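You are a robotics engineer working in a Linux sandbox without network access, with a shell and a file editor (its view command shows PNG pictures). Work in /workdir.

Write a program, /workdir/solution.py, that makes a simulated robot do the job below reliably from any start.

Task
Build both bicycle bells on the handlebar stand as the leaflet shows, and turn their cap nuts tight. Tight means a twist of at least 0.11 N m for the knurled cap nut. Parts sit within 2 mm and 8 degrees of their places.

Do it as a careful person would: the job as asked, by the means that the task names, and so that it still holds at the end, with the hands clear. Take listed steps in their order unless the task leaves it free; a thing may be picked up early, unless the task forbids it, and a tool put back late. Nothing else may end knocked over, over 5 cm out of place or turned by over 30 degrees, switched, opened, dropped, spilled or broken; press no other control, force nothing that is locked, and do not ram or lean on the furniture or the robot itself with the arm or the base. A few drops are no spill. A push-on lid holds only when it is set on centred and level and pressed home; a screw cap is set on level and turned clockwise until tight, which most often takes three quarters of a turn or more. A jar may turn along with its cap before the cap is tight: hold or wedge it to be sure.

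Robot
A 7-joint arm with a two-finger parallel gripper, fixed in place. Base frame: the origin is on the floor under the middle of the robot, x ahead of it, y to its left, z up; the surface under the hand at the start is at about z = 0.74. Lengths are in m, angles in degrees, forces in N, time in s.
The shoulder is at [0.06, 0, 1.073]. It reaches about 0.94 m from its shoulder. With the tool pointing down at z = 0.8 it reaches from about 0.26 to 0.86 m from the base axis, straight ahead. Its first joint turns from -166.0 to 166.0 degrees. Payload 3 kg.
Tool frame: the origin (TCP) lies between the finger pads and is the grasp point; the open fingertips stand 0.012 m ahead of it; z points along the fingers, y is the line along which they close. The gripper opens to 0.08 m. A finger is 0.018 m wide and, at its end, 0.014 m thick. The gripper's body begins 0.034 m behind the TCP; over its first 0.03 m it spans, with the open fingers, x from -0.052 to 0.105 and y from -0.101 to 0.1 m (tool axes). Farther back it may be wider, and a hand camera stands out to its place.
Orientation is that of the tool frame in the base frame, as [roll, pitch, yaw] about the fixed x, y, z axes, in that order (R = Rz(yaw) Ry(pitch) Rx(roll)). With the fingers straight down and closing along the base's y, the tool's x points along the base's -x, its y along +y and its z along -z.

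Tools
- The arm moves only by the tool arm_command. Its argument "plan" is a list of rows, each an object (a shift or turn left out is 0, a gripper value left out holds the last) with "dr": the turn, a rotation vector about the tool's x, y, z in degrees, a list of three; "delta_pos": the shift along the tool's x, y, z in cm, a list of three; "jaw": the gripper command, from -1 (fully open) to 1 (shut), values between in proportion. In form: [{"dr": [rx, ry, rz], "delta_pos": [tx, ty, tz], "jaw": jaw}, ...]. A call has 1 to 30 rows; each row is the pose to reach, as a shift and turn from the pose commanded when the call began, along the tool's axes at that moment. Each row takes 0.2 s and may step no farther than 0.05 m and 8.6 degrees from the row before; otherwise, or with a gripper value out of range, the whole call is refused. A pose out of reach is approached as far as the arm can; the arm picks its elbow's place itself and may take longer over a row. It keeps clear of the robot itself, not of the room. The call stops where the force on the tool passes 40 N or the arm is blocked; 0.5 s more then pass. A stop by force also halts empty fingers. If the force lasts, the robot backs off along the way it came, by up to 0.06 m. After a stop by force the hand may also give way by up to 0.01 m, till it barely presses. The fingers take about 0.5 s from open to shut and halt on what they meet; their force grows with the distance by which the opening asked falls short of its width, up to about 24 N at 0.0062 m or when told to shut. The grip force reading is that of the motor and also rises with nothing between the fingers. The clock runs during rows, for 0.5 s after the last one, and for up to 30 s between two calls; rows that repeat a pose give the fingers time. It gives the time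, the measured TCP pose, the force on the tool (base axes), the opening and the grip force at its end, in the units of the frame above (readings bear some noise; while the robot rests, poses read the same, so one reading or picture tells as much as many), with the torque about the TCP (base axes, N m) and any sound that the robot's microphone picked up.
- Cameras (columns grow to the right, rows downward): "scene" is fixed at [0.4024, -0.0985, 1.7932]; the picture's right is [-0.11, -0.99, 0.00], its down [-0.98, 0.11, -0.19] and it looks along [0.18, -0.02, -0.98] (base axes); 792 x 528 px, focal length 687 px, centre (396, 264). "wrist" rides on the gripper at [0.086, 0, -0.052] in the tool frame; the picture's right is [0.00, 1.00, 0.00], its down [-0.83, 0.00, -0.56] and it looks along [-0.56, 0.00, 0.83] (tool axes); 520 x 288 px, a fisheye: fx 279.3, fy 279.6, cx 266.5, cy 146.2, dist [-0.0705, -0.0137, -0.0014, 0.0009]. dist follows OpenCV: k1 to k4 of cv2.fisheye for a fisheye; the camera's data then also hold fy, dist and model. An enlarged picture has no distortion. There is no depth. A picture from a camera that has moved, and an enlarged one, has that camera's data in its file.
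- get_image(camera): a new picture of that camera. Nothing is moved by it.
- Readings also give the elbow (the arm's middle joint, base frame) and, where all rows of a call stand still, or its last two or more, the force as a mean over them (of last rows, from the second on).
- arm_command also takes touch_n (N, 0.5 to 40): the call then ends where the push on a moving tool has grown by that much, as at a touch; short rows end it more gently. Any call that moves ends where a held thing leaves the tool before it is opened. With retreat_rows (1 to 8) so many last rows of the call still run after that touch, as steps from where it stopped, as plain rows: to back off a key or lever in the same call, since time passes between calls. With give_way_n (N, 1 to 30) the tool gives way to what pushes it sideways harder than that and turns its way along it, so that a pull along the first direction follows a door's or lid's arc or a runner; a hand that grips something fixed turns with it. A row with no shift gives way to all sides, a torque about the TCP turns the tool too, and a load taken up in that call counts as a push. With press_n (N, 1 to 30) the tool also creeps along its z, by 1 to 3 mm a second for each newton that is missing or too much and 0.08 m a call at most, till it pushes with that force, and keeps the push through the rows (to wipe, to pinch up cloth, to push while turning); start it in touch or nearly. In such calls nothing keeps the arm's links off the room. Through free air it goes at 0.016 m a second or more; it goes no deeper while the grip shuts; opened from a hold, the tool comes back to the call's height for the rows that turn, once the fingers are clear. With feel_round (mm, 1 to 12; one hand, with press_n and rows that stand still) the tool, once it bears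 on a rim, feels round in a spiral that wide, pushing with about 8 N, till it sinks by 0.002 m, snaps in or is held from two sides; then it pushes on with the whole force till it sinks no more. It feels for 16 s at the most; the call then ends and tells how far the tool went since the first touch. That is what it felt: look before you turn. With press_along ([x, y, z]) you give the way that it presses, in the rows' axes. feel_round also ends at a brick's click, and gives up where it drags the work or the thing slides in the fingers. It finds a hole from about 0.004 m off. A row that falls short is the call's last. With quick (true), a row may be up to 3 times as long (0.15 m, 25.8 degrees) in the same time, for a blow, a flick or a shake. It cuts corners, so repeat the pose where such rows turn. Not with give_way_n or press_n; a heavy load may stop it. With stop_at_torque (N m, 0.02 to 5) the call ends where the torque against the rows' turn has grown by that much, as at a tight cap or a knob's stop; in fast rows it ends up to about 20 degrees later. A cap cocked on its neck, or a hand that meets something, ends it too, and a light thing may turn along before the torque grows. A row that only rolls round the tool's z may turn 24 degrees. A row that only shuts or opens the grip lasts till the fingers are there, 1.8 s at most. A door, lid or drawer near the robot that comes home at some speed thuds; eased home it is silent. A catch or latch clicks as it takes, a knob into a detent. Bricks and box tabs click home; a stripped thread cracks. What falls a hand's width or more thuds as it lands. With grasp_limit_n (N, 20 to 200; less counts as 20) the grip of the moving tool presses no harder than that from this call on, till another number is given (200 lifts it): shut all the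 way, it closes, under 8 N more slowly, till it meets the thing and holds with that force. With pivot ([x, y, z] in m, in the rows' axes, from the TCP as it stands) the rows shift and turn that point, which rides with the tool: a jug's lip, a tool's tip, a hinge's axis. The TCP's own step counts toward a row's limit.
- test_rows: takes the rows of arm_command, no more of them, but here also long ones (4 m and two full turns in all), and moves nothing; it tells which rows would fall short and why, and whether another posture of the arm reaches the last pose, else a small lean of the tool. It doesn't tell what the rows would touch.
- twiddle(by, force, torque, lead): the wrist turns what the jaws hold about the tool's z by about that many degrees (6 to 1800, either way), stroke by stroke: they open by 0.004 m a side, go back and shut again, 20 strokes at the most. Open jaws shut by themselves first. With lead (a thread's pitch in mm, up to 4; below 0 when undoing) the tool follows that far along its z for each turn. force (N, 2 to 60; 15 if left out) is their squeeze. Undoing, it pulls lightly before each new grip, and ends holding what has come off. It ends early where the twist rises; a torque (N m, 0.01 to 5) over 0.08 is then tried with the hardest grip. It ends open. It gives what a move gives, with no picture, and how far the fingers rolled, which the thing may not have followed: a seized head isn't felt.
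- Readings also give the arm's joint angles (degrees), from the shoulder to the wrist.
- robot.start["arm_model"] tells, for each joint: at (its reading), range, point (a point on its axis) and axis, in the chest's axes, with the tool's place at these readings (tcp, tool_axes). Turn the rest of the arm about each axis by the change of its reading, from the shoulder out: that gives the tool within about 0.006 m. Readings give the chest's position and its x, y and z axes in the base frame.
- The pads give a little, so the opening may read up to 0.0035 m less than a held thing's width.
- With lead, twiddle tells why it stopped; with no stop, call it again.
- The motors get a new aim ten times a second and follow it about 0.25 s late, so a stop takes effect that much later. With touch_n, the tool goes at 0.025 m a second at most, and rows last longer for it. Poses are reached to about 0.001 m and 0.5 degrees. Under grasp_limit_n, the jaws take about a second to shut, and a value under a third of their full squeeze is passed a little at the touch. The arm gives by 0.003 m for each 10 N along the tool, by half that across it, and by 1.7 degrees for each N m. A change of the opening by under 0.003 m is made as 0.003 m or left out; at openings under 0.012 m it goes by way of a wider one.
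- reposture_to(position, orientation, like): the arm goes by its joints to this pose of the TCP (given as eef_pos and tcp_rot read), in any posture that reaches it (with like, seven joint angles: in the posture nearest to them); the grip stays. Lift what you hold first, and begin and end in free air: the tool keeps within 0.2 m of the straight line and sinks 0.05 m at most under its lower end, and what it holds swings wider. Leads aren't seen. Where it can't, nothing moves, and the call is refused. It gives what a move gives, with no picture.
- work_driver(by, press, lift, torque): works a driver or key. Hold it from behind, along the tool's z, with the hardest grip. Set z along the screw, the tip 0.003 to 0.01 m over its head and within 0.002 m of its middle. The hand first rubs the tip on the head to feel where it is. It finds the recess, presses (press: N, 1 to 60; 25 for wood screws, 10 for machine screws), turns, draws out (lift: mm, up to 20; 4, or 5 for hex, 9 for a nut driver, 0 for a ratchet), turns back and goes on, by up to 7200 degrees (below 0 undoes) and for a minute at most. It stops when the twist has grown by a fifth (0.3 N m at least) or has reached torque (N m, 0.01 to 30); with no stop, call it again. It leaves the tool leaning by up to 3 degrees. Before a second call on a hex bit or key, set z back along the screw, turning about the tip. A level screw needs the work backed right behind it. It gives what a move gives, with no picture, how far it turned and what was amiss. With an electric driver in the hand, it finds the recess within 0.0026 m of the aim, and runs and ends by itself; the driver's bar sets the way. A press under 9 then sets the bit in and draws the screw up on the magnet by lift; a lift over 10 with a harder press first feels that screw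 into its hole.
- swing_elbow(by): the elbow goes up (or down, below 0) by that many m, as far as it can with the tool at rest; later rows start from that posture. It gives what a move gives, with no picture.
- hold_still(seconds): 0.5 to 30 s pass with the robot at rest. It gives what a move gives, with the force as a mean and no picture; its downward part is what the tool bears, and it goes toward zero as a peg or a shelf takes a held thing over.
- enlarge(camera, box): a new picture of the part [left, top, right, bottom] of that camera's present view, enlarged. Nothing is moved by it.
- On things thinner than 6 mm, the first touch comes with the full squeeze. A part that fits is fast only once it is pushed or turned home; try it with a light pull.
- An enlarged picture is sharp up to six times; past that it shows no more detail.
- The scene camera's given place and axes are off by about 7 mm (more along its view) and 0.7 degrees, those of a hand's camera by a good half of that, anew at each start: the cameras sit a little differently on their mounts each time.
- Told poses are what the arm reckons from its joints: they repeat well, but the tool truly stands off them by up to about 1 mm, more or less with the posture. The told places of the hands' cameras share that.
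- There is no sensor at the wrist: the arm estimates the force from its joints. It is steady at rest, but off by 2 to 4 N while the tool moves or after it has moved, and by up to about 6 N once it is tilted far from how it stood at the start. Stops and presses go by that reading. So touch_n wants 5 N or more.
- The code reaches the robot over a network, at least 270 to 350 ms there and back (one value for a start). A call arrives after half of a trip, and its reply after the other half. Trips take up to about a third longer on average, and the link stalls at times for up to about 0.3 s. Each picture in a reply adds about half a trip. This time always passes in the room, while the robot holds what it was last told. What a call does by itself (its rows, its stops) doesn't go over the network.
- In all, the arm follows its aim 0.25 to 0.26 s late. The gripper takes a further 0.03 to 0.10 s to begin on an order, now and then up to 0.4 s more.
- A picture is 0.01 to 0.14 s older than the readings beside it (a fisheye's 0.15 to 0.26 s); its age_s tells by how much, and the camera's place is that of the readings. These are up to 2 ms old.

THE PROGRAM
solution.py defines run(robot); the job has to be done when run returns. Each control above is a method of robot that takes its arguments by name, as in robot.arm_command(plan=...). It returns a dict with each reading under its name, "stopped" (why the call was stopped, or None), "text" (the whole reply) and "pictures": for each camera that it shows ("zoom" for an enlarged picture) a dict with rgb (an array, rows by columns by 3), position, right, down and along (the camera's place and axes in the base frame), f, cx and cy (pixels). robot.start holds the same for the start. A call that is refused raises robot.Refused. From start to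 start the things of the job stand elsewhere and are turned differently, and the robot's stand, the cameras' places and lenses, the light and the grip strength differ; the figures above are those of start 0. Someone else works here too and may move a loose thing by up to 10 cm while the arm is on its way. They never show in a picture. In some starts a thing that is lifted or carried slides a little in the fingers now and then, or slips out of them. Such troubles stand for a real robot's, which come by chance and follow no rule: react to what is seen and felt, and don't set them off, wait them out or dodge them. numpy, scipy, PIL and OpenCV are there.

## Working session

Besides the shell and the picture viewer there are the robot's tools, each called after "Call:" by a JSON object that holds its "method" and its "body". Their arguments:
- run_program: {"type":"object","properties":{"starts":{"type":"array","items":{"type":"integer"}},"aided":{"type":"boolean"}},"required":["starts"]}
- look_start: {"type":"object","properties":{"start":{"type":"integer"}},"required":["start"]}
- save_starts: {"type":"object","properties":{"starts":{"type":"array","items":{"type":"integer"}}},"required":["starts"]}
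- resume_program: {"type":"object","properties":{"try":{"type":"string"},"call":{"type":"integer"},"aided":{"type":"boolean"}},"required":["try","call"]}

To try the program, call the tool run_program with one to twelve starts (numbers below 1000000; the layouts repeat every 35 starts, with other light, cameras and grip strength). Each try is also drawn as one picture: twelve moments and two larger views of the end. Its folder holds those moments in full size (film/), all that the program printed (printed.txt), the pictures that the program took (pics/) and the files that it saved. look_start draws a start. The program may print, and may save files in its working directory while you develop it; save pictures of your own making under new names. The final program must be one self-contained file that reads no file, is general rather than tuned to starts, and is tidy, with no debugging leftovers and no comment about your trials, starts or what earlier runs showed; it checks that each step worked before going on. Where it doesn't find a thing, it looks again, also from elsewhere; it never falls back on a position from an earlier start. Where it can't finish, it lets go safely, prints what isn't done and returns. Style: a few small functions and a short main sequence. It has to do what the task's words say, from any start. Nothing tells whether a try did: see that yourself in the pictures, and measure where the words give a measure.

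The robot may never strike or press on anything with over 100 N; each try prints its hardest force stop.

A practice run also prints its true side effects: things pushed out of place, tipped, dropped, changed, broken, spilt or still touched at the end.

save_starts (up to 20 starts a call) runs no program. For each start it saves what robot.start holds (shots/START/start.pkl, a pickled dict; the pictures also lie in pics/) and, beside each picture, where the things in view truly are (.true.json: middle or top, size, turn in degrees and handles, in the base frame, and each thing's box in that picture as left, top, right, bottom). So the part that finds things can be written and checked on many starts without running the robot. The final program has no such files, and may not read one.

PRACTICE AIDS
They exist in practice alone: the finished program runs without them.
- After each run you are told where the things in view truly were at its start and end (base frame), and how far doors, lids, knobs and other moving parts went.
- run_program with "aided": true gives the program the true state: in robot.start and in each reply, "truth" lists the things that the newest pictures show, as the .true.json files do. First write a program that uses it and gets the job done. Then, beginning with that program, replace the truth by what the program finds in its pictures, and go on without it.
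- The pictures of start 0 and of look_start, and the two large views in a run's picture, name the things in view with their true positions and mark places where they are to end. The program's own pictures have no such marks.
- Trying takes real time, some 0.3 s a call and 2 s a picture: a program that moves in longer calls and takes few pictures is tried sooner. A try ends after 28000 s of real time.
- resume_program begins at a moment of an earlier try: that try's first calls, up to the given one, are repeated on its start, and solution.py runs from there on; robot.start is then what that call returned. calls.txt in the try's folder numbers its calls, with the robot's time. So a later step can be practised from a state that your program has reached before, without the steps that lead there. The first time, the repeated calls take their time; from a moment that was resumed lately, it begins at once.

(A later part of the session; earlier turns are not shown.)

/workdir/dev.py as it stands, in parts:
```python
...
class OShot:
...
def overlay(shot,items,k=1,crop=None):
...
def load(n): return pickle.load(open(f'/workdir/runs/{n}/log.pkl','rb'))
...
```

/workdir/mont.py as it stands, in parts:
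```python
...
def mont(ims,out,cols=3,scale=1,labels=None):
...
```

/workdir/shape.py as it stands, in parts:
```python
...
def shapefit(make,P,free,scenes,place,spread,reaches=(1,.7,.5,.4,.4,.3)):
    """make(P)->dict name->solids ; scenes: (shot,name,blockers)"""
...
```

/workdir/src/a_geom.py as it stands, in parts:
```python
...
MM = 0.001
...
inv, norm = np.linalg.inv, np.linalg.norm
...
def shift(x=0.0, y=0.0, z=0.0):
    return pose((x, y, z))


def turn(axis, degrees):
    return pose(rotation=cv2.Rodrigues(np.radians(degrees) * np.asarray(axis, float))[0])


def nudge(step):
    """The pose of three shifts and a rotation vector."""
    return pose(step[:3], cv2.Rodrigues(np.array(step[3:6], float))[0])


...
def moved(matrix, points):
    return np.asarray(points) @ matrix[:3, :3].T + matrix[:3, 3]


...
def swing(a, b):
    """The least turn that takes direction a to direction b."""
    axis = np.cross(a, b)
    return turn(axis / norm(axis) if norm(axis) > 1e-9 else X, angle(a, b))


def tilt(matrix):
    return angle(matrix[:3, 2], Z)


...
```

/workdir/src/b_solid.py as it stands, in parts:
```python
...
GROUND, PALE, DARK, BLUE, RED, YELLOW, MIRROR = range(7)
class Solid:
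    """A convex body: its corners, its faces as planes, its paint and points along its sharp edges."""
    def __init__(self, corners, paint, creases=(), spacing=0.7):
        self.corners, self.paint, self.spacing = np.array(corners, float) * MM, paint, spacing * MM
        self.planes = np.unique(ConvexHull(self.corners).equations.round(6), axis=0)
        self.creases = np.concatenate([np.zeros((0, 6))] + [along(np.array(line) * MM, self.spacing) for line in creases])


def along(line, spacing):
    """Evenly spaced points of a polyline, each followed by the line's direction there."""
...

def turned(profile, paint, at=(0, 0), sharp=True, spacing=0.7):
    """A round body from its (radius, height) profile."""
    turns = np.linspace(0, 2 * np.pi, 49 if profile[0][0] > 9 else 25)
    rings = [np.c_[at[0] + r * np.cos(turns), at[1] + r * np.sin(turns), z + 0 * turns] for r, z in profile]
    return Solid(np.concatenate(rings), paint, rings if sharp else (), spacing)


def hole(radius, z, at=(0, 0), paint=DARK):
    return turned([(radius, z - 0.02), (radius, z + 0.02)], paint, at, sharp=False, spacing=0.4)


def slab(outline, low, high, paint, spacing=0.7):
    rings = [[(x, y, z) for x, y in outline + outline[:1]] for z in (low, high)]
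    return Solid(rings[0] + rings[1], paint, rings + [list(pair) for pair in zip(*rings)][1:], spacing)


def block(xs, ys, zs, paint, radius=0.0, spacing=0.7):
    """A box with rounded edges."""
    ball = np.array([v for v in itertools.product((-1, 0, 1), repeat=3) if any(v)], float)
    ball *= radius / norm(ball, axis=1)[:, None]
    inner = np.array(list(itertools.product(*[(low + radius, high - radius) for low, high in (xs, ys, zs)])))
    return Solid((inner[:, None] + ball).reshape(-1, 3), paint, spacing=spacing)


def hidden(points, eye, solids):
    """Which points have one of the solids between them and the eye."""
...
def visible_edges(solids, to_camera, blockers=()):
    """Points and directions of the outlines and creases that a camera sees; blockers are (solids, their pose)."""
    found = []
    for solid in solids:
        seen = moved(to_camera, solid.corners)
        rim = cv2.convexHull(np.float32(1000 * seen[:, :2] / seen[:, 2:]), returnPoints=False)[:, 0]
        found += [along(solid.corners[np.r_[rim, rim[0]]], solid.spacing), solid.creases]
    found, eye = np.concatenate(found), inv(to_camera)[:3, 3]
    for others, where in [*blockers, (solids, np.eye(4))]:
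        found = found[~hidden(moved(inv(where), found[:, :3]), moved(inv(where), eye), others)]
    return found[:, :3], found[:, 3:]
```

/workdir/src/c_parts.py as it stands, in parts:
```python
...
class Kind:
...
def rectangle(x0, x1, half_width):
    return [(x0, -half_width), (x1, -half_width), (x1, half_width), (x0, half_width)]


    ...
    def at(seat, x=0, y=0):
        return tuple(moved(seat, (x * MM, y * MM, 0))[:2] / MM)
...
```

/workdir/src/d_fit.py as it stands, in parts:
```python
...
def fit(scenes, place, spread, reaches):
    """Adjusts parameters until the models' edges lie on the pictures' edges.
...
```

View /workdir/start0/pics/000_scene.png

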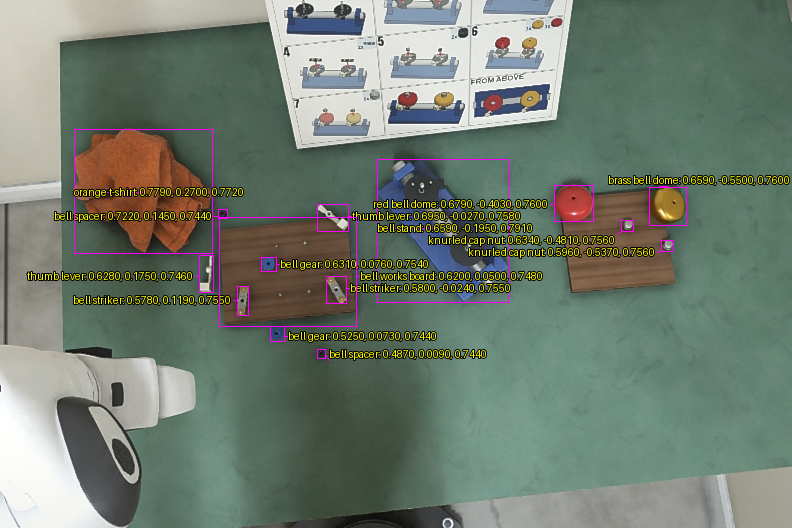

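```bash
cd /workdir && cat shape.py m_parts.py t_pose.py summ2.py; ls runs; ls runs/010_start0; python - <<'E'
import json
d=json.load(open('/workdir/shots/8/pics/000_scene.true.json')) if True else None
print(json.dumps(d)[:2500])
E
```

```text
from dev import *
from scipy.spatial import cKDTree
def shapefit(make,P,free,scenes,place,spread,reaches=(1,.7,.5,.4,.4,.3)):
    """make(P)->dict name->solids ; scenes: (shot,name,blockers)"""
    P=dict(P); x=np.zeros(len(spread)); spread=np.array(spread,float)
    for reach in reaches:
        M=make(P); Ts=place(x)
        pairs=[match_edges(s,M[n],T,b,reach*MM) for (s,n,b),T in zip(scenes,Ts)]
        cl=np.concatenate([p[3] for p in pairs])
        def mis(v):
            return np.concatenate([((pixels(s,moved(T,p[0]))-p[1])*p[2]).sum(1)*moved(T,p[0])[:,2]/s.focal/MM for (s,_,_),T,p in zip(scenes,place(v),pairs)])
        m=mis(x); J=[(mis(x+d)-m)/1e-6 for d in np.eye(len(x))*1e-6]
        for k in free:
            Q=dict(P); Q[k]+=.05; M2=make(Q); col=[]
            for (s,n,b),T,p in zip(scenes,Ts,pairs):
                if all(a.corners.shape==c.corners.shape and np.allclose(a.corners,c.corners,atol=1e-9) for a,c in zip(M[n],M2[n])): col.append(np.zeros(len(p[0]))); continue
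                A,D=visible_edges(M2[n],T,b); a=pixels(s,moved(T,A)); t=pixels(s,moved(T,A+D*1e-4))-a; t/=norm(t,axis=1)[:,None]+1e-12
                u=pixels(s,moved(T,p[0])); sc=moved(T,p[0])[:,2]/s.focal/MM
                A0,D0=visible_edges(M[n],T,b); t0=pixels(s,moved(T,A0+D0*1e-4))-u; t0/=norm(t0,axis=1)[:,None]+1e-12
                f=lambda A,t:np.c_[A/MM,(t[:,0]**2-t[:,1]**2),2*t[:,0]*t[:,1]]
                _,i=cKDTree(f(A,t)).query(f(A0,t0))
                nn=t[i]+t0*np.sign((t[i]*t0).sum(1))[:,None]; nn=nn@[[0,1],[-1,0]]; nn/=norm(nn,axis=1)[:,None]+1e-12; nn*=np.sign((nn*p[2]).sum(1))[:,None]
                d=((a[i]-u)*nn).sum(1)*sc/.05; d[abs(d)>2.5]=0; col.append(d)
            J.append(np.concatenate(col))
        J=np.stack(J,1); sp=np.r_[spread,np.ones(len(free))*.15]; x0=np.r_[x,np.zeros(len(free))]; step=np.zeros(len(sp)); sc=.3*reach
        for _ in range(5):
            w=cl/(1+((m+J@step)/sc)**2)**2/(3*sc)**2
            step=-np.linalg.solve(J.T*w@J+np.diag(sp**-2),J.T*w@m+x0/sp**2)
        x=x+step[:len(x)]
        for k,d in zip(free,step[len(x):]): P[k]+=d
    r=m+J@step
    print('share',(cl*np.exp(-(r/.25)**2)).mean(),'rms',np.sqrt((w*r*r).sum()/w.sum()),{k:round(float(P[k]),2) for k in free})
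    return P,x
from shape import *
H=pickle.load(open('H.pkl','rb')); LL={s:load(f'007_start{s}') for s in H}
def lever(P):
    a,b=P['sw'],P['s0']
    return [block((P['b0'],P['b1']),(-P['bw'],P['bw']),(0,P['bh']),PALE,P['br']),
      slab([(P['b1']-1,-P['aw']),(-3,-P['aw']),(-3,P['aw']),(P['b1']-1,P['aw'])],0,P['ah'],PALE),
      slab([(3,-b),(P['sl'],-a),(P['sl'],a),(3,b)],0,P['sh'],PALE),
      turned([(P['hr'],0),(P['hr'],P['hh'])],PALE),hole(P['o'],P['hh']),hole(P['o'],0)]
def gear(P):
    return [turned([(P['R'],P['z']),(P['R'],P['h'])],BLUE),turned([(P['r'],0),(P['r'],P['z'])],BLUE),hole(P['o'],P['h']),hole(P['o'],0)]
def striker(P):
    l,w=P['l'],P['w']
    return [slab([(-l,-w),(l,-w),(l,w),(-l,w)],P['z0'],P['z1'],PALE),turned([(P['r'],0),(P['r'],P['z0'])],MIRROR),turned([(P['R'],P['y0']),(P['R'],P['y1'])],PALE),hole(P['o'],P['y1']),hole(P['o'],0)]+[turned([(r,P['z1']),(r,h)],c,(s*P['wx'],0)) for s in(-1,1) for r,h,c in((P['wr'],P['wz'],YELLOW),(P['vr'],P['vz'],PALE))]
def spacer(P): return [turned([(P['R'],0),(P['R'],P['h'])],DARK),hole(P['o'],P['h']),hole(P['o'],0)]
def nut(P): return [turned([(P['R'],0),(P['R'],P['z'])],MIRROR),turned([(P['r1'],P['z']),(P['r2'],P['z2']),(.1,P['h'])],PALE),hole(P['o'],0)]
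def dome(P): return [turned([(P['r0'],0),(P['r1'],6),(P['r2'],11),(P['r3'],15),(P['r4'],18),(P['r5'],20),(P['r6'],21.3),(5,22)],RED,sharp=False,spacing=1),hole(P['o'],P['oz'])]
K=dict(lever=(lever,dict(b0=-38,b1=-24,bw=7,bh=16,br=2,aw=3.2,ah=3,sw=3.8,s0=2.2,sl=16.5,sh=3,hr=4.2,hh=7,o=2.2),(-10.5,0,8),[(0,33),(25,53),(5,53),(0,57),(5,57)]),
 gear=(gear,dict(R=9.7,r=3.6,z=4,h=8,o=2.4),(0,0,4),[(0,45),(25,49),(25,57),(5,41),(5,45)]),
 striker=(striker,dict(l=21,w=5.3,z0=5,z1=7,r=4.3,R=6.2,y0=5,y1=8,o=2.9,wx=17,wr=4.9,wz=8.5,vr=1.8,vz=9.5),(0,0,4.8),[(0,29),(0,53),(5,33),(25,33)]),
 spacer=(spacer,dict(R=6,h=8,o=2.9),(0,0,4),[(0,37),(0,49),(25,37),(25,41),(5,49),(5,61)]),
 nut=(nut,dict(R=7.3,z=9,r1=7,r2=5.2,z2=11.5,h=13,o=2.6),(0,0,6.5),[(0,17),(0,21),(25,29),(5,17),(5,21)]),
 dome=(dome,dict(r0=28.5,r1=28.5,r2=27.8,r3=25.8,r4=22,r5=17,r6=11,o=2.9,oz=22),(0,0,11),[(25,21),(25,25),(5,25),(5,29)]))
res={}; ims=[]
for name in sys.argv[1:]:
    mk,P,mid,data=K[name]; T0=[]; sc=[]
    for st,i in data:
        S=[OShot(p,H[st]) for p in LL[st][i:i+4]]; t=LL[st][i]['truth']; best=None; M=mk(P)
        for yaw in (t['yaw'],t['yaw']+180,t['yaw']+90,t['yaw']+270)[:4 if name=='spacer' else 2 if name=='lever' else 1]:
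          for tl in {t['tilt'],-t['tilt']}:
            T=shift(*t['centre'])@turn(Z,yaw)@turn(X,tl)@shift(*(-np.array(mid)*MM))
            x,sh=fit([(s,M,()) for s in S],lambda x:[inv(s.camera)@T@nudge(x) for s in S],[.002]*3+[.01,.01,.03],(2,2,1.5,1,.7,.5))
            if best is None or sh>best[0]: best=sh,T@nudge(x)
        T0.append(best[1]); sc+=[(s,0,(),len(T0)-1) for s in S]
    place=lambda x:[inv(s.camera)@T0[k]@nudge(x[6*k:6*k+6]) for s,_,_,k in sc]
    P,x=shapefit(lambda P:[mk(P)],P,[k for k in P],[s[:3] for s in sc],place,([.001]*3+[.01]*3)*len(T0),(1.5,1.5,1,1,.7,.5,.4,.4))
    print(name,[(round((T@nudge(x[6*k:6*k+6]))[2,3]*1e3-740,2),round(tilt(T@nudge(x[6*k:6*k+6])),1)) for k,T in enumerate(T0)])
    Ts=place(x); ims+=[overlay(sc[j][0],[(mk(P),Ts[j],())],2,490) for j in (0,7,len(sc)-7,len(sc)-3)]
mont(ims,f'v/{sys.argv[1]}.png',4)
from dev import *
H=pickle.load(open('H.pkl','rb')); out={}
for st in map(int,sys.argv[1:]):
    L=load(f'007_start{st}'); table=table_colour(OShot(L[14]).smooth); ims=[]
    for i in range(17,len(L),4):
        t=L[i]['truth']; k=KN[t['name']]; S=[dress(OShot(p,H[st]),table) for p in L[i:i+4]]
        t0=time.time(); g=np.array([*t['centre'][:2],.752])+[.004,-.003,0]
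        T,sh,ag=find_pose(k,S[:2],g); dt=time.time()-t0
        T2,sh2=refine(k,S,T,(1,1,.7,.5,.4,.3)); out[st,i]=T2
        print(st,i,'%-12s'%k.name,'tilt %3d -> %5.1f %5.1f'%(t['tilt'],tilt(T),tilt(T2)),'err',((moved(T2,k.middle)-t['centre'])/MM).round(1),'low %.1f'%(moved(T2,k.corners)[:,2].min()*1e3-740),'2v4',((moved(T,k.middle)-moved(T2,k.middle))/MM).round(2),'share %.2f %.2f ag %.2f t %.1f'%(sh,sh2,ag,dt))
        ims+=[overlay(S[2],[(k.solids,inv(S[2].camera)@T,())],2,240),cv2.resize(PAL[S[1].labels][60:460,60:460],(240,240))]
    mont(ims,f'v/p{st}.png',8)
    pickle.dump(out,open(f'poses{st}.pkl','wb'))
import json,pickle,numpy as np,collections
D=collections.defaultdict(list)
for s in range(35):
    t=json.load(open(f'shots/{s}/pics/000_scene.true.json'))['things']
    t2=json.load(open(f'shots/{s}/pics/000_wrist.true.json'))['things']
    for x in t2:
        if not any(y['centre']==x['centre'] for y in t): t.append(x)
    d=pickle.load(open(f'shots/{s}/start.pkl','rb'))
    st=[x for x in t if x['name']=='bell stand'][0]
    c=st['centre']
    print(s,len([x for x in t if 'board' not in x['name'] and 'shirt' not in x['name']]),'cam',d['pictures']['scene']['position'],'stand',c[:2],st['yaw'],'rel',round((st['yaw']-np.degrees(np.arctan2(c[1],c[0]-.06))+180)%360-180), 'rmax %.2f'%max(np.hypot(x['centre'][0]-.06,x['centre'][1]) for x in t if 'shirt' not in x['name']), st['foot_top_z'])
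    for x in t: D[x['name']].append((x.get('tilt'),s,x['centre'][2]))
for k,v in D.items():
    if 'shirt' in k or 'board' in k or 'stand' in k: continue
    print(k,len(v),'flat:',len([a for a in v if a[0]==0]),[f'{a[0]}(s{a[1]},{a[2]})' for a in sorted(v) if a[0]!=0])
print(D.keys())
002_start1
004_start4
005_start0
006_start4
007_start0
007_start25
007_start5
008_start0
008_start1
008_start18
008_start19
008_start21
008_start23
008_start25
008_start31
008_start33
008_start34
008_start4
008_start7
009_start1
009_start4
010_start0
010_start21
010_start3
calls.txt
extra.pkl
film
film.png
log.pkl
pics
printed.txt
solution.py
{"time_s": 0.0, "things": [{"name": "bell stand", "centre": [0.52, 0.463, 0.791], "size": [0.23, 0.09, 0.103], "yaw": -133.0, "tilt": 0, "foot_top_z": [0.74, 0.843], "box": [400, 193, 495, 357]}, {"name": "thumb lever", "centre": [0.437, 0.587, 0.758], "size": [0.055, 0.014, 0.016], "yaw": -86.0, "tilt": 0, "foot_top_z": [0.75, 0.766], "box": [346, 211, 372, 247]}, {"name": "bell gear", "centre": [0.324, 0.58, 0.754], "size": [0.02, 0.019, 0.008], "yaw": 171.0, "tilt": 0, "foot_top_z": [0.75, 0.758], "box": [284, 261, 299, 276]}, {"name": "bell striker", "centre": [0.351, 0.537, 0.755], "size": [0.044, 0.013, 0.01], "yaw": -159.0, "tilt": 0, "foot_top_z": [0.75, 0.759], "box": [309, 272, 334, 298]}, {"name": "bell spacer", "centre": [0.219, 0.554, 0.744], "size": [0.012, 0.012, 0.008], "yaw": -21.0, "tilt": 0, "foot_top_z": [0.74, 0.748], "box": [230, 314, 240, 323]}, {"name": "red bell dome", "centre": [0.693, 0.3, 0.761], "size": [0.058, 0.057, 0.022], "yaw": 136.0, "tilt": 0, "foot_top_z": [0.75, 0.772], "box": [589, 298, 632, 339]}, {"name": "thumb lever", "centre": [0.349, 0.701, 0.758], "size": [0.055, 0.014, 0.016], "yaw": 124.0, "tilt": 0, "foot_top_z":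 [0.75, 0.766], "box": [255, 182, 290, 204]}, {"name": "bell gear", "centre": [0.374, 0.602, 0.754], "size": [0.02, 0.019, 0.008], "yaw": 138.0, "tilt": 0, "foot_top_z": [0.75, 0.758], "box": [309, 233, 324, 248]}, {"name": "bell striker", "centre": [0.294, 0.66, 0.755], "size": [0.044, 0.013, 0.01], "yaw": -91.0, "tilt": 0, "foot_top_z": [0.75, 0.759], "box": [240, 217, 259, 245]}, {"name": "bell spacer", "centre": [0.211, 0.643, 0.744], "size": [0.012, 0.012, 0.008], "yaw": 23.0, "tilt": 0, "foot_top_z": [0.74, 0.748], "box": [200, 264, 208, 273]}, {"name": "brass bell dome", "centre": [0.641, 0.245, 0.761], "size": [0.058, 0.057, 0.022], "yaw": 136.0, "tilt": 0, "foot_top_z": [0.75, 0.772], "box": [578, 348, 622, 391]}, {"name": "knurled cap nut", "centre": [0.7, 0.214, 0.756], "size": [0.015, 0.015, 0.013], "yaw": -126.0, "tilt": 0, "foot_top_z": [0.75, 0.763], "box": [641, 364, 654, 376]}, {"name": "knurled cap nut", "centre": [0.737, 0.17, 0.747], "size": [0.015, 0.015, 0.013], "yaw": 46.0, "tilt": 89, "foot_top_z": [0.74, 0.755], "box": [680, 379, 691, 392]}]}
```

```bash
cd /workdir && python - <<'E'
import re
s=open('src/b_solid.py').read()
s=s.replace('''        self.corners, self.paint, self.spacing = np.array(corners, float) * MM, paint, spacing * MM
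''','''        self.corners, self.paint, self.spacing, self.sunk = np.array(corners, float) * MM, paint, spacing * MM, 0.0
''')
s=s.replace('''def turned(profile, paint, at=(0, 0), sharp=True, spacing=0.7):
    """A round body from its (radius, height) profile."""
    turns = np.linspace(0, 2 * np.pi, 49 if profile[0][0] > 9 else 25)
    rings = [np.c_[at[0] + r * np.cos(turns), at[1] + r * np.sin(turns), z + 0 * turns] for r, z in profile]
    return Solid(np.concatenate(rings), paint, rings if sharp else (), spacing)


def hole(radius, z, at=(0, 0), paint=DARK):
    return turned([(radius, z - 0.02), (radius, z + 0.02)], paint, at, sharp=False, spacing=0.4)
''','''def ring(radius, z, at=(0, 0)):
    turns = np.linspace(0, 2 * np.pi, 49 if radius > 9 else 25)
    return np.c_[at[0] + radius * np.cos(turns), at[1] + radius * np.sin(turns), z + 0 * turns]


def turned(profile, paint, at=(0, 0), sharp=True, spacing=0.7):
    """A round body from its (radius, height) profile."""
    rings = [ring(radius, z, at) for radius, z in profile]
    return Solid(np.concatenate(rings), paint, rings if sharp else (), spacing)


def hole(radius, z, chamfer=0.6):
    """The mouth of a hole in the face at height z; the edge of the bore is sunk into the part."""
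    sunk = chamfer if z > 1 else -chamfer
    mouth = Solid(np.vstack([ring(radius + chamfer, z + side) for side in (-0.02, 0.02)]), DARK, [ring(radius, z - sunk)], 0.5)
    mouth.sunk = sunk * MM
    return mouth
''')
s=s.replace('''        found += [along(solid.corners[np.r_[rim, rim[0]]], solid.spacing), solid.creases]
    found, eye = np.concatenate(found), inv(to_camera)[:3, 3]
    for others, where in [*blockers, (solids, np.eye(4))]:
        found = found[~hidden(moved(inv(where), found[:, :3]), moved(inv(where), eye), others)]
    return found[:, :3], found[:, 3:]
''','''        rim = along(solid.corners[np.r_[rim, rim[0]]], solid.spacing)
        found += [np.c_[rim, rim[:, :3]], np.c_[solid.creases, solid.creases[:, :3] + solid.sunk * Z]]
    found, eye = np.concatenate(found), inv(to_camera)[:3, 3]
    for others, where in [*blockers, (solids, np.eye(4))]:
        found = found[~hidden(moved(inv(where), found[:, 6:]), moved(inv(where), eye), others)]
    return found[:, :3], found[:, 3:6]
''')
open('src/b_solid.py','w').write(s)
E
cat > m2.py <<'E'
from shape import *
H=pickle.load(open('H.pkl','rb')); LL={s:load(f'007_start{s}') for s in H}
PO={}
for s in H: PO.update(pickle.load(open(f'poses{s}.pkl','rb')))
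def toothed(root,tip,low,high,teeth,paint,back,w0=.33,w1=.12,phase=0):
    turns = (np.arange(teeth)[:, None] + phase+ np.array((-w0, -w1, w1, w0))) * 2 * np.pi / teeth
    radii = np.array([root, tip, tip, root])
    outlines = np.stack([radii * np.cos(turns), radii * np.sin(turns), high-back + 0 * turns], axis=2)
    return Solid(turned([(root, low), (root, high)], paint).corners / MM, paint, [*outlines, *(outlines - (high - low-2*back) * Z),ring(root,low),ring(root,high)],0.5)
def lever(P):
    a,b=P['sw'],P['s0']
    return [block((P['b0'],P['b1']),(-P['bw'],P['bw']),(0,P['bh']),PALE,P['br']),
      slab(rectangle(P['b1']-1,-3,P['aw']),0,P['ah'],PALE),
      slab([(3,-b),(P['sl'],-a),(P['sl'],a),(3,b)],0,P['sh'],PALE),
      turned([(P['hr'],0),(P['hr'],P['hh'])],PALE),hole(P['o'],P['hh']),hole(P['o'],0)]
def gear(P):
    return [toothed(P['R'],P['T'],P['z'],P['h'],26,BLUE,P['bk']),turned([(P['r'],0),(P['r'],P['z'])],BLUE,sharp=False),hole(P['o'],P['h']),hole(P['o'],0)]
def striker(P):
    l,w=P['l'],P['w']
    return [slab(rectangle(-l,l,w),P['z0'],P['z1'],PALE),turned([(P['r'],0),(P['r'],P['z0'])],MIRROR),turned([(P['R'],P['y0']),(P['R'],P['y1'])],PALE),hole(P['o'],P['y1']),hole(P['o'],0)]+[turned([(r,P['z1']),(r,h)],c,(s*P['wx'],0)) for s in(-1,1) for r,h,c in((P['wr'],P['wz'],YELLOW),(P['vr'],P['vz'],PALE))]
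def spacer(P): return [turned([(P['R']-P['c'],0),(P['R'],P['c']),(P['R'],P['h']-P['c']),(P['R']-P['c'],P['h'])],DARK,sharp=False),hole(P['o'],P['h']),hole(P['o'],0)]
def nut(P): return [turned([(P['R'],0),(P['R'],P['z'])],MIRROR),turned([(P['r1'],P['z']),(P['r2'],P['z2']),(.1,P['h'])],PALE),hole(P['o'],0)]
def dome(P): return [turned([(P['r0'],0),(P['r1'],6),(P['r2'],11),(P['r3'],15),(P['r4'],18),(P['r5'],20),(P['r6'],21.3),(3.5,P['oz'])],RED,sharp=False,spacing=1),hole(P['o'],P['oz'])]
K=dict(lever=(lever,dict(b0=-34.5,b1=-22.2,bw=7,bh=16,br=1.9,aw=3.45,ah=2.9,sw=4.8,s0=2.1,sl=20.9,sh=2.9,hr=5.2,hh=6.8,o=2.3),'thumb lever'),
 gear=(gear,dict(R=9.8,T=11,r=3.4,z=4,h=8,o=2.3,bk=.4),'bell gear'),
 striker=(striker,dict(l=21,w=6,z0=5,z1=6.8,r=4.2,R=6.5,y0=4.8,y1=7.8,o=2.75,wx=17.05,wr=5.15,wz=8.3,vr=1.95,vz=9.2),'bell striker'),
 spacer=(spacer,dict(R=6,h=8,o=2.75,c=.4),'bell spacer'),
 nut=(nut,dict(R=7.7,z=8.55,r1=7.6,r2=6,z2=11.5,h=13,o=2.6),'knurled cap nut'),
 dome=(dome,dict(r0=29,r1=29.2,r2=28.5,r3=26.2,r4=22,r5=17,r6=11,o=2.7,oz=21.7),'dome'))
ims=[]
for name in sys.argv[1:]:
    mk,P,tn=K[name]; T0=[]; sc=[]; M=mk(P); info=[]
    for (st,i),T in PO.items():
        t=LL[st][i]['truth']
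        if tn not in t['name'] or (st==5 and i>=45): continue
        S=[OShot(p,H[st]) for p in LL[st][i:i+4]]; best=None
        if name=='spacer' and tilt(T)>135: T=T@shift(z=8*MM)@turn(X,180)
        if t['tilt'] in(0,180):
            mid=moved(T,Z*4*MM); T=shift(*mid)@swing(T[:3,2],Z*(1 if t['tilt']==0 else -1))@shift(*-mid)@T
        for yaw in ((0,3.5,7,10.4) if name=='gear' else (0,)):
            U=T@turn(Z,yaw); x,sh=fit([(s,M,()) for s in S],lambda x:[inv(s.camera)@U@nudge(x) for s in S],[.002]*3+[.01,.01,.03],(1.5,1,.7,.5,.4))
            if best is None or sh>best[0]: best=sh,U@nudge(x)
        T0.append(best[1]); sc+=[(s,0,(),len(T0)-1) for s in S]; info.append((st,i,t['tilt'],round(best[0],2)))
    place=lambda x:[inv(s.camera)@T0[k]@nudge(x[6*k:6*k+6]) for s,_,_,k in sc]
    P,x=shapefit(lambda P:[mk(P)],P,[k for k in P],[s[:3] for s in sc],place,([.001]*3+[.01]*3)*len(T0),(.7,.5,.5,.4,.4,.3,.3))
    print(name,[(info[k],round((T@nudge(x[6*k:6*k+6]))[2,3]*1e3-740,2),round(tilt(T@nudge(x[6*k:6*k+6])),1)) for k,T in enumerate(T0)])
    Ts=place(x); ims+=[overlay(sc[j][0],[(mk(P),Ts[j],())],2,380) for j in (0,6,len(sc)-7,len(sc)-3)]
mont(ims,f'v/m.png',4)
E
export OMP_NUM_THREADS=1 OPENBLAS_NUM_THREADS=1; time python m2.py gear spacer striker 2>&1 | sed 's/np.float64//g'
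```

```text
share 0.38229438983807945 rms 0.05667126841710319 {'R': 9.98, 'T': 11.0, 'r': 3.38, 'z': 4.11, 'h': 8.07, 'o': 2.23, 'bk': 0.4}
gear [((0, 41, 0, (0.0)), (20.88), (0.0)), ((0, 45, 180, (0.46)), (7.7), (179.5)), ((25, 49, 0, (0.46)), (9.55), (0.1)), ((25, 57, 0, (0.45)), (0.17), (0.1)), ((5, 41, 0, (0.5)), (9.99), (0.2))]
share 0.5393073362698368 rms 0.05014366431744093 {'R': 6.03, 'h': 8.38, 'o': 2.77, 'c': 0.4}
spacer [((0, 37, 0, (0.5)), (-1.16), (0.2)), ((0, 49, 180, (0.52)), (7.22), (179.8)), ((25, 37, 0, (0.58)), (9.03), (0.1)), ((25, 41, 0, (0.56)), (-0.82), (0.2))]
share 0.5955799618641857 rms 0.05245092402252406 {'l': 20.94, 'w': 5.94, 'z0': 4.73, 'z1': 6.73, 'r': 4.32, 'R': 6.59, 'y0': 4.8, 'y1': 8.25, 'o': 2.75, 'wx': 17.01, 'wr': 5.16, 'wz': 8.29, 'vr': 1.95, 'vz': 9.16}
striker [((0, 29, 0, (0.6)), (10.13), (0.4)), ((0, 53, 0, (0.53)), (10.21), (0.3)), ((25, 33, 180, (0.49)), (8.0), (179.9)), ((25, 45, 18, (0.6)), (2.16), (17.7)), ((5, 33, 0, (0.62)), (10.51), (0.5)), ((5, 37, 20, (0.58)), (2.08), (19.5))]
real	0m15.876s
user	0m15.483s
sys	0m0.319s
```

View /workdir/v/m.png

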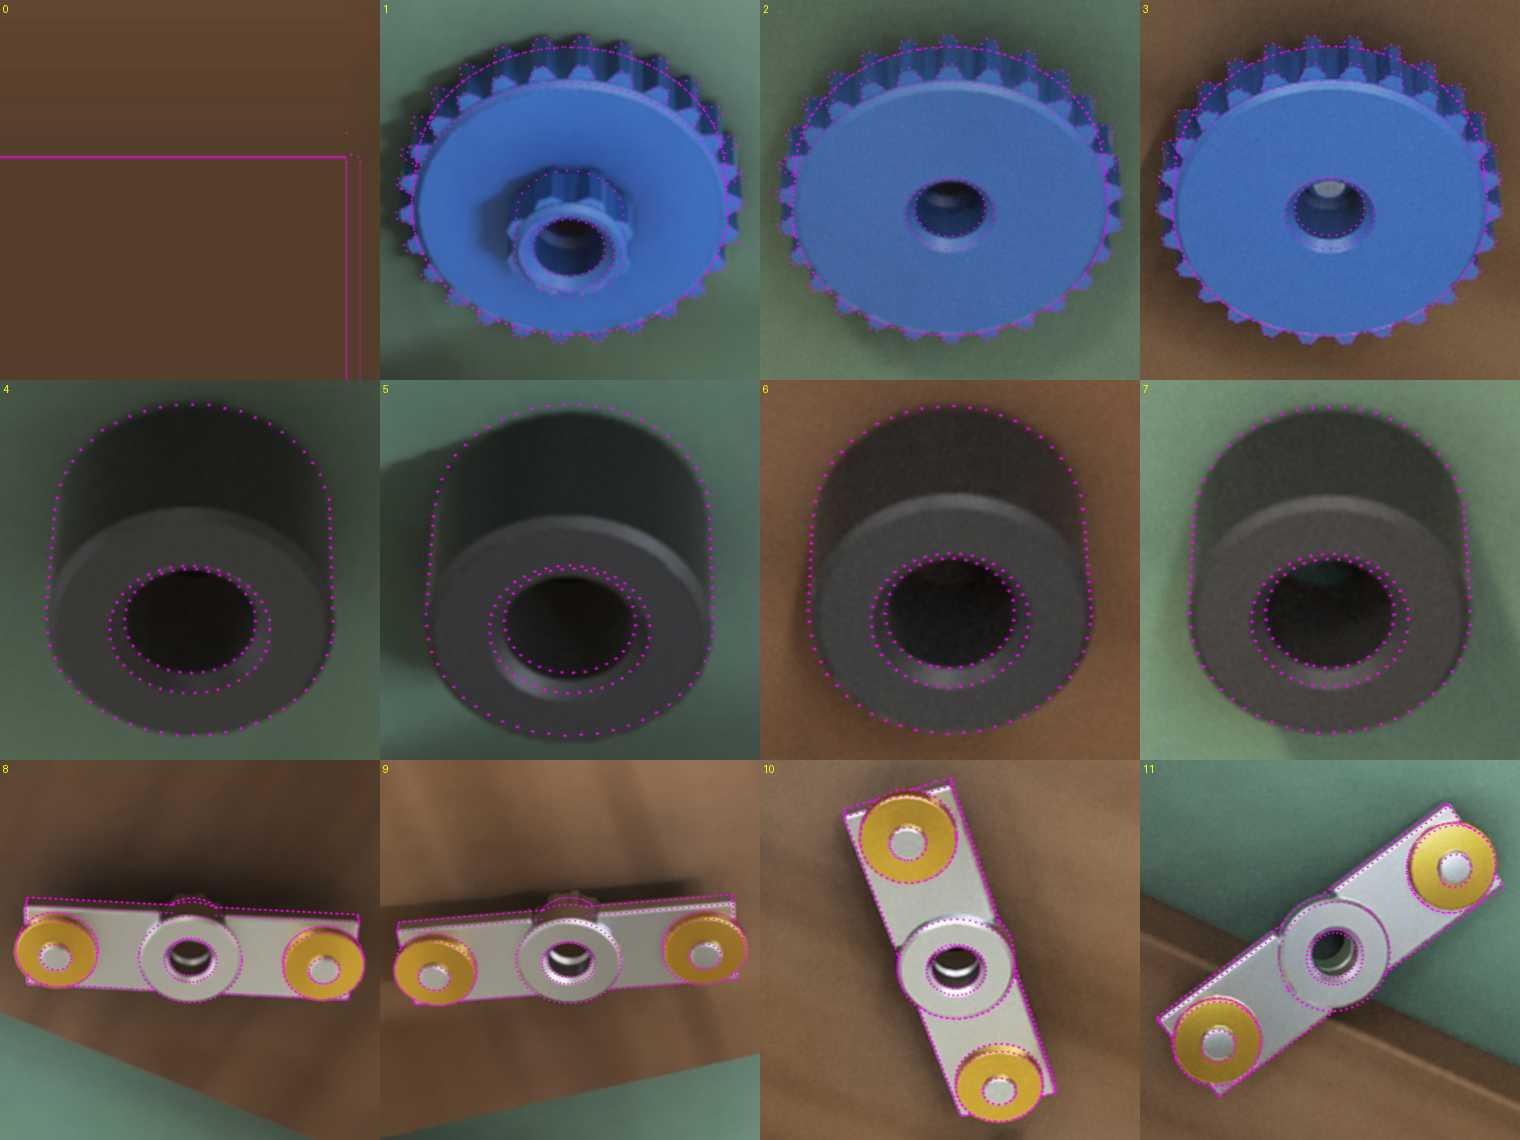

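```bash
cd /workdir && export OMP_NUM_THREADS=1 OPENBLAS_NUM_THREADS=1; time python m2.py lever nut dome 2>&1 | sed 's/np.float64//g'
```

```text
share 0.6488764751892626 rms 0.046110500108091694 {'b0': -34.16, 'b1': -22.04, 'bw': 7.07, 'bh': 15.78, 'br': 1.81, 'aw': 3.49, 'ah': 2.68, 'sw': 4.85, 's0': 2.27, 'sl': 21.28, 'sh': 2.79, 'hr': 5.02, 'hh': 6.6, 'o': 2.21}
lever [((0, 33, 0, (0.63)), (9.47), (0.2)), ((0, 57, 90, (0.55)), (5.38), (89.0)), ((25, 53, 0, (0.62)), (9.89), (0.1)), ((25, 61, 15, (0.54)), (5.1), (14.5))]
share 0.5149127431279645 rms 0.05302512968767035 {'R': 7.73, 'z': 8.41, 'r1': 7.72, 'r2': 6.05, 'z2': 11.4, 'h': 13.0, 'o': 2.6}
nut [((0, 17, 0, (0.62)), (9.73), (0.4)), ((0, 21, 0, (0.61)), (9.79), (0.4)), ((25, 17, 89, (0.0)), (27.22), (60.0)), ((25, 29, 0, (0.59)), (-0.58), (0.1)), ((5, 17, 0, (0.59)), (9.64), (0.1)), ((5, 21, 0, (0.65)), (9.83), (0.3))]
share 0.3900539773566374 rms 0.05874335055404737 {'r0': 29.21, 'r1': 29.28, 'r2': 28.63, 'r3': 26.5, 'r4': 22.0, 'r5': 17.0, 'r6': 11.0, 'o': 2.67, 'oz': 21.69}
dome [((0, 25, 19, (0.37)), (20.33), (162.8)), ((25, 21, 0, (0.33)), (10.78), (0.9)), ((25, 25, 0, (0.4)), (11.42), (0.5)), ((5, 25, 0, (0.33)), (9.44), (0.9)), ((5, 29, 0, (0.38)), (11.82), (0.6))]
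real	0m11.037s
user	0m10.818s
sys	0m0.231s
```

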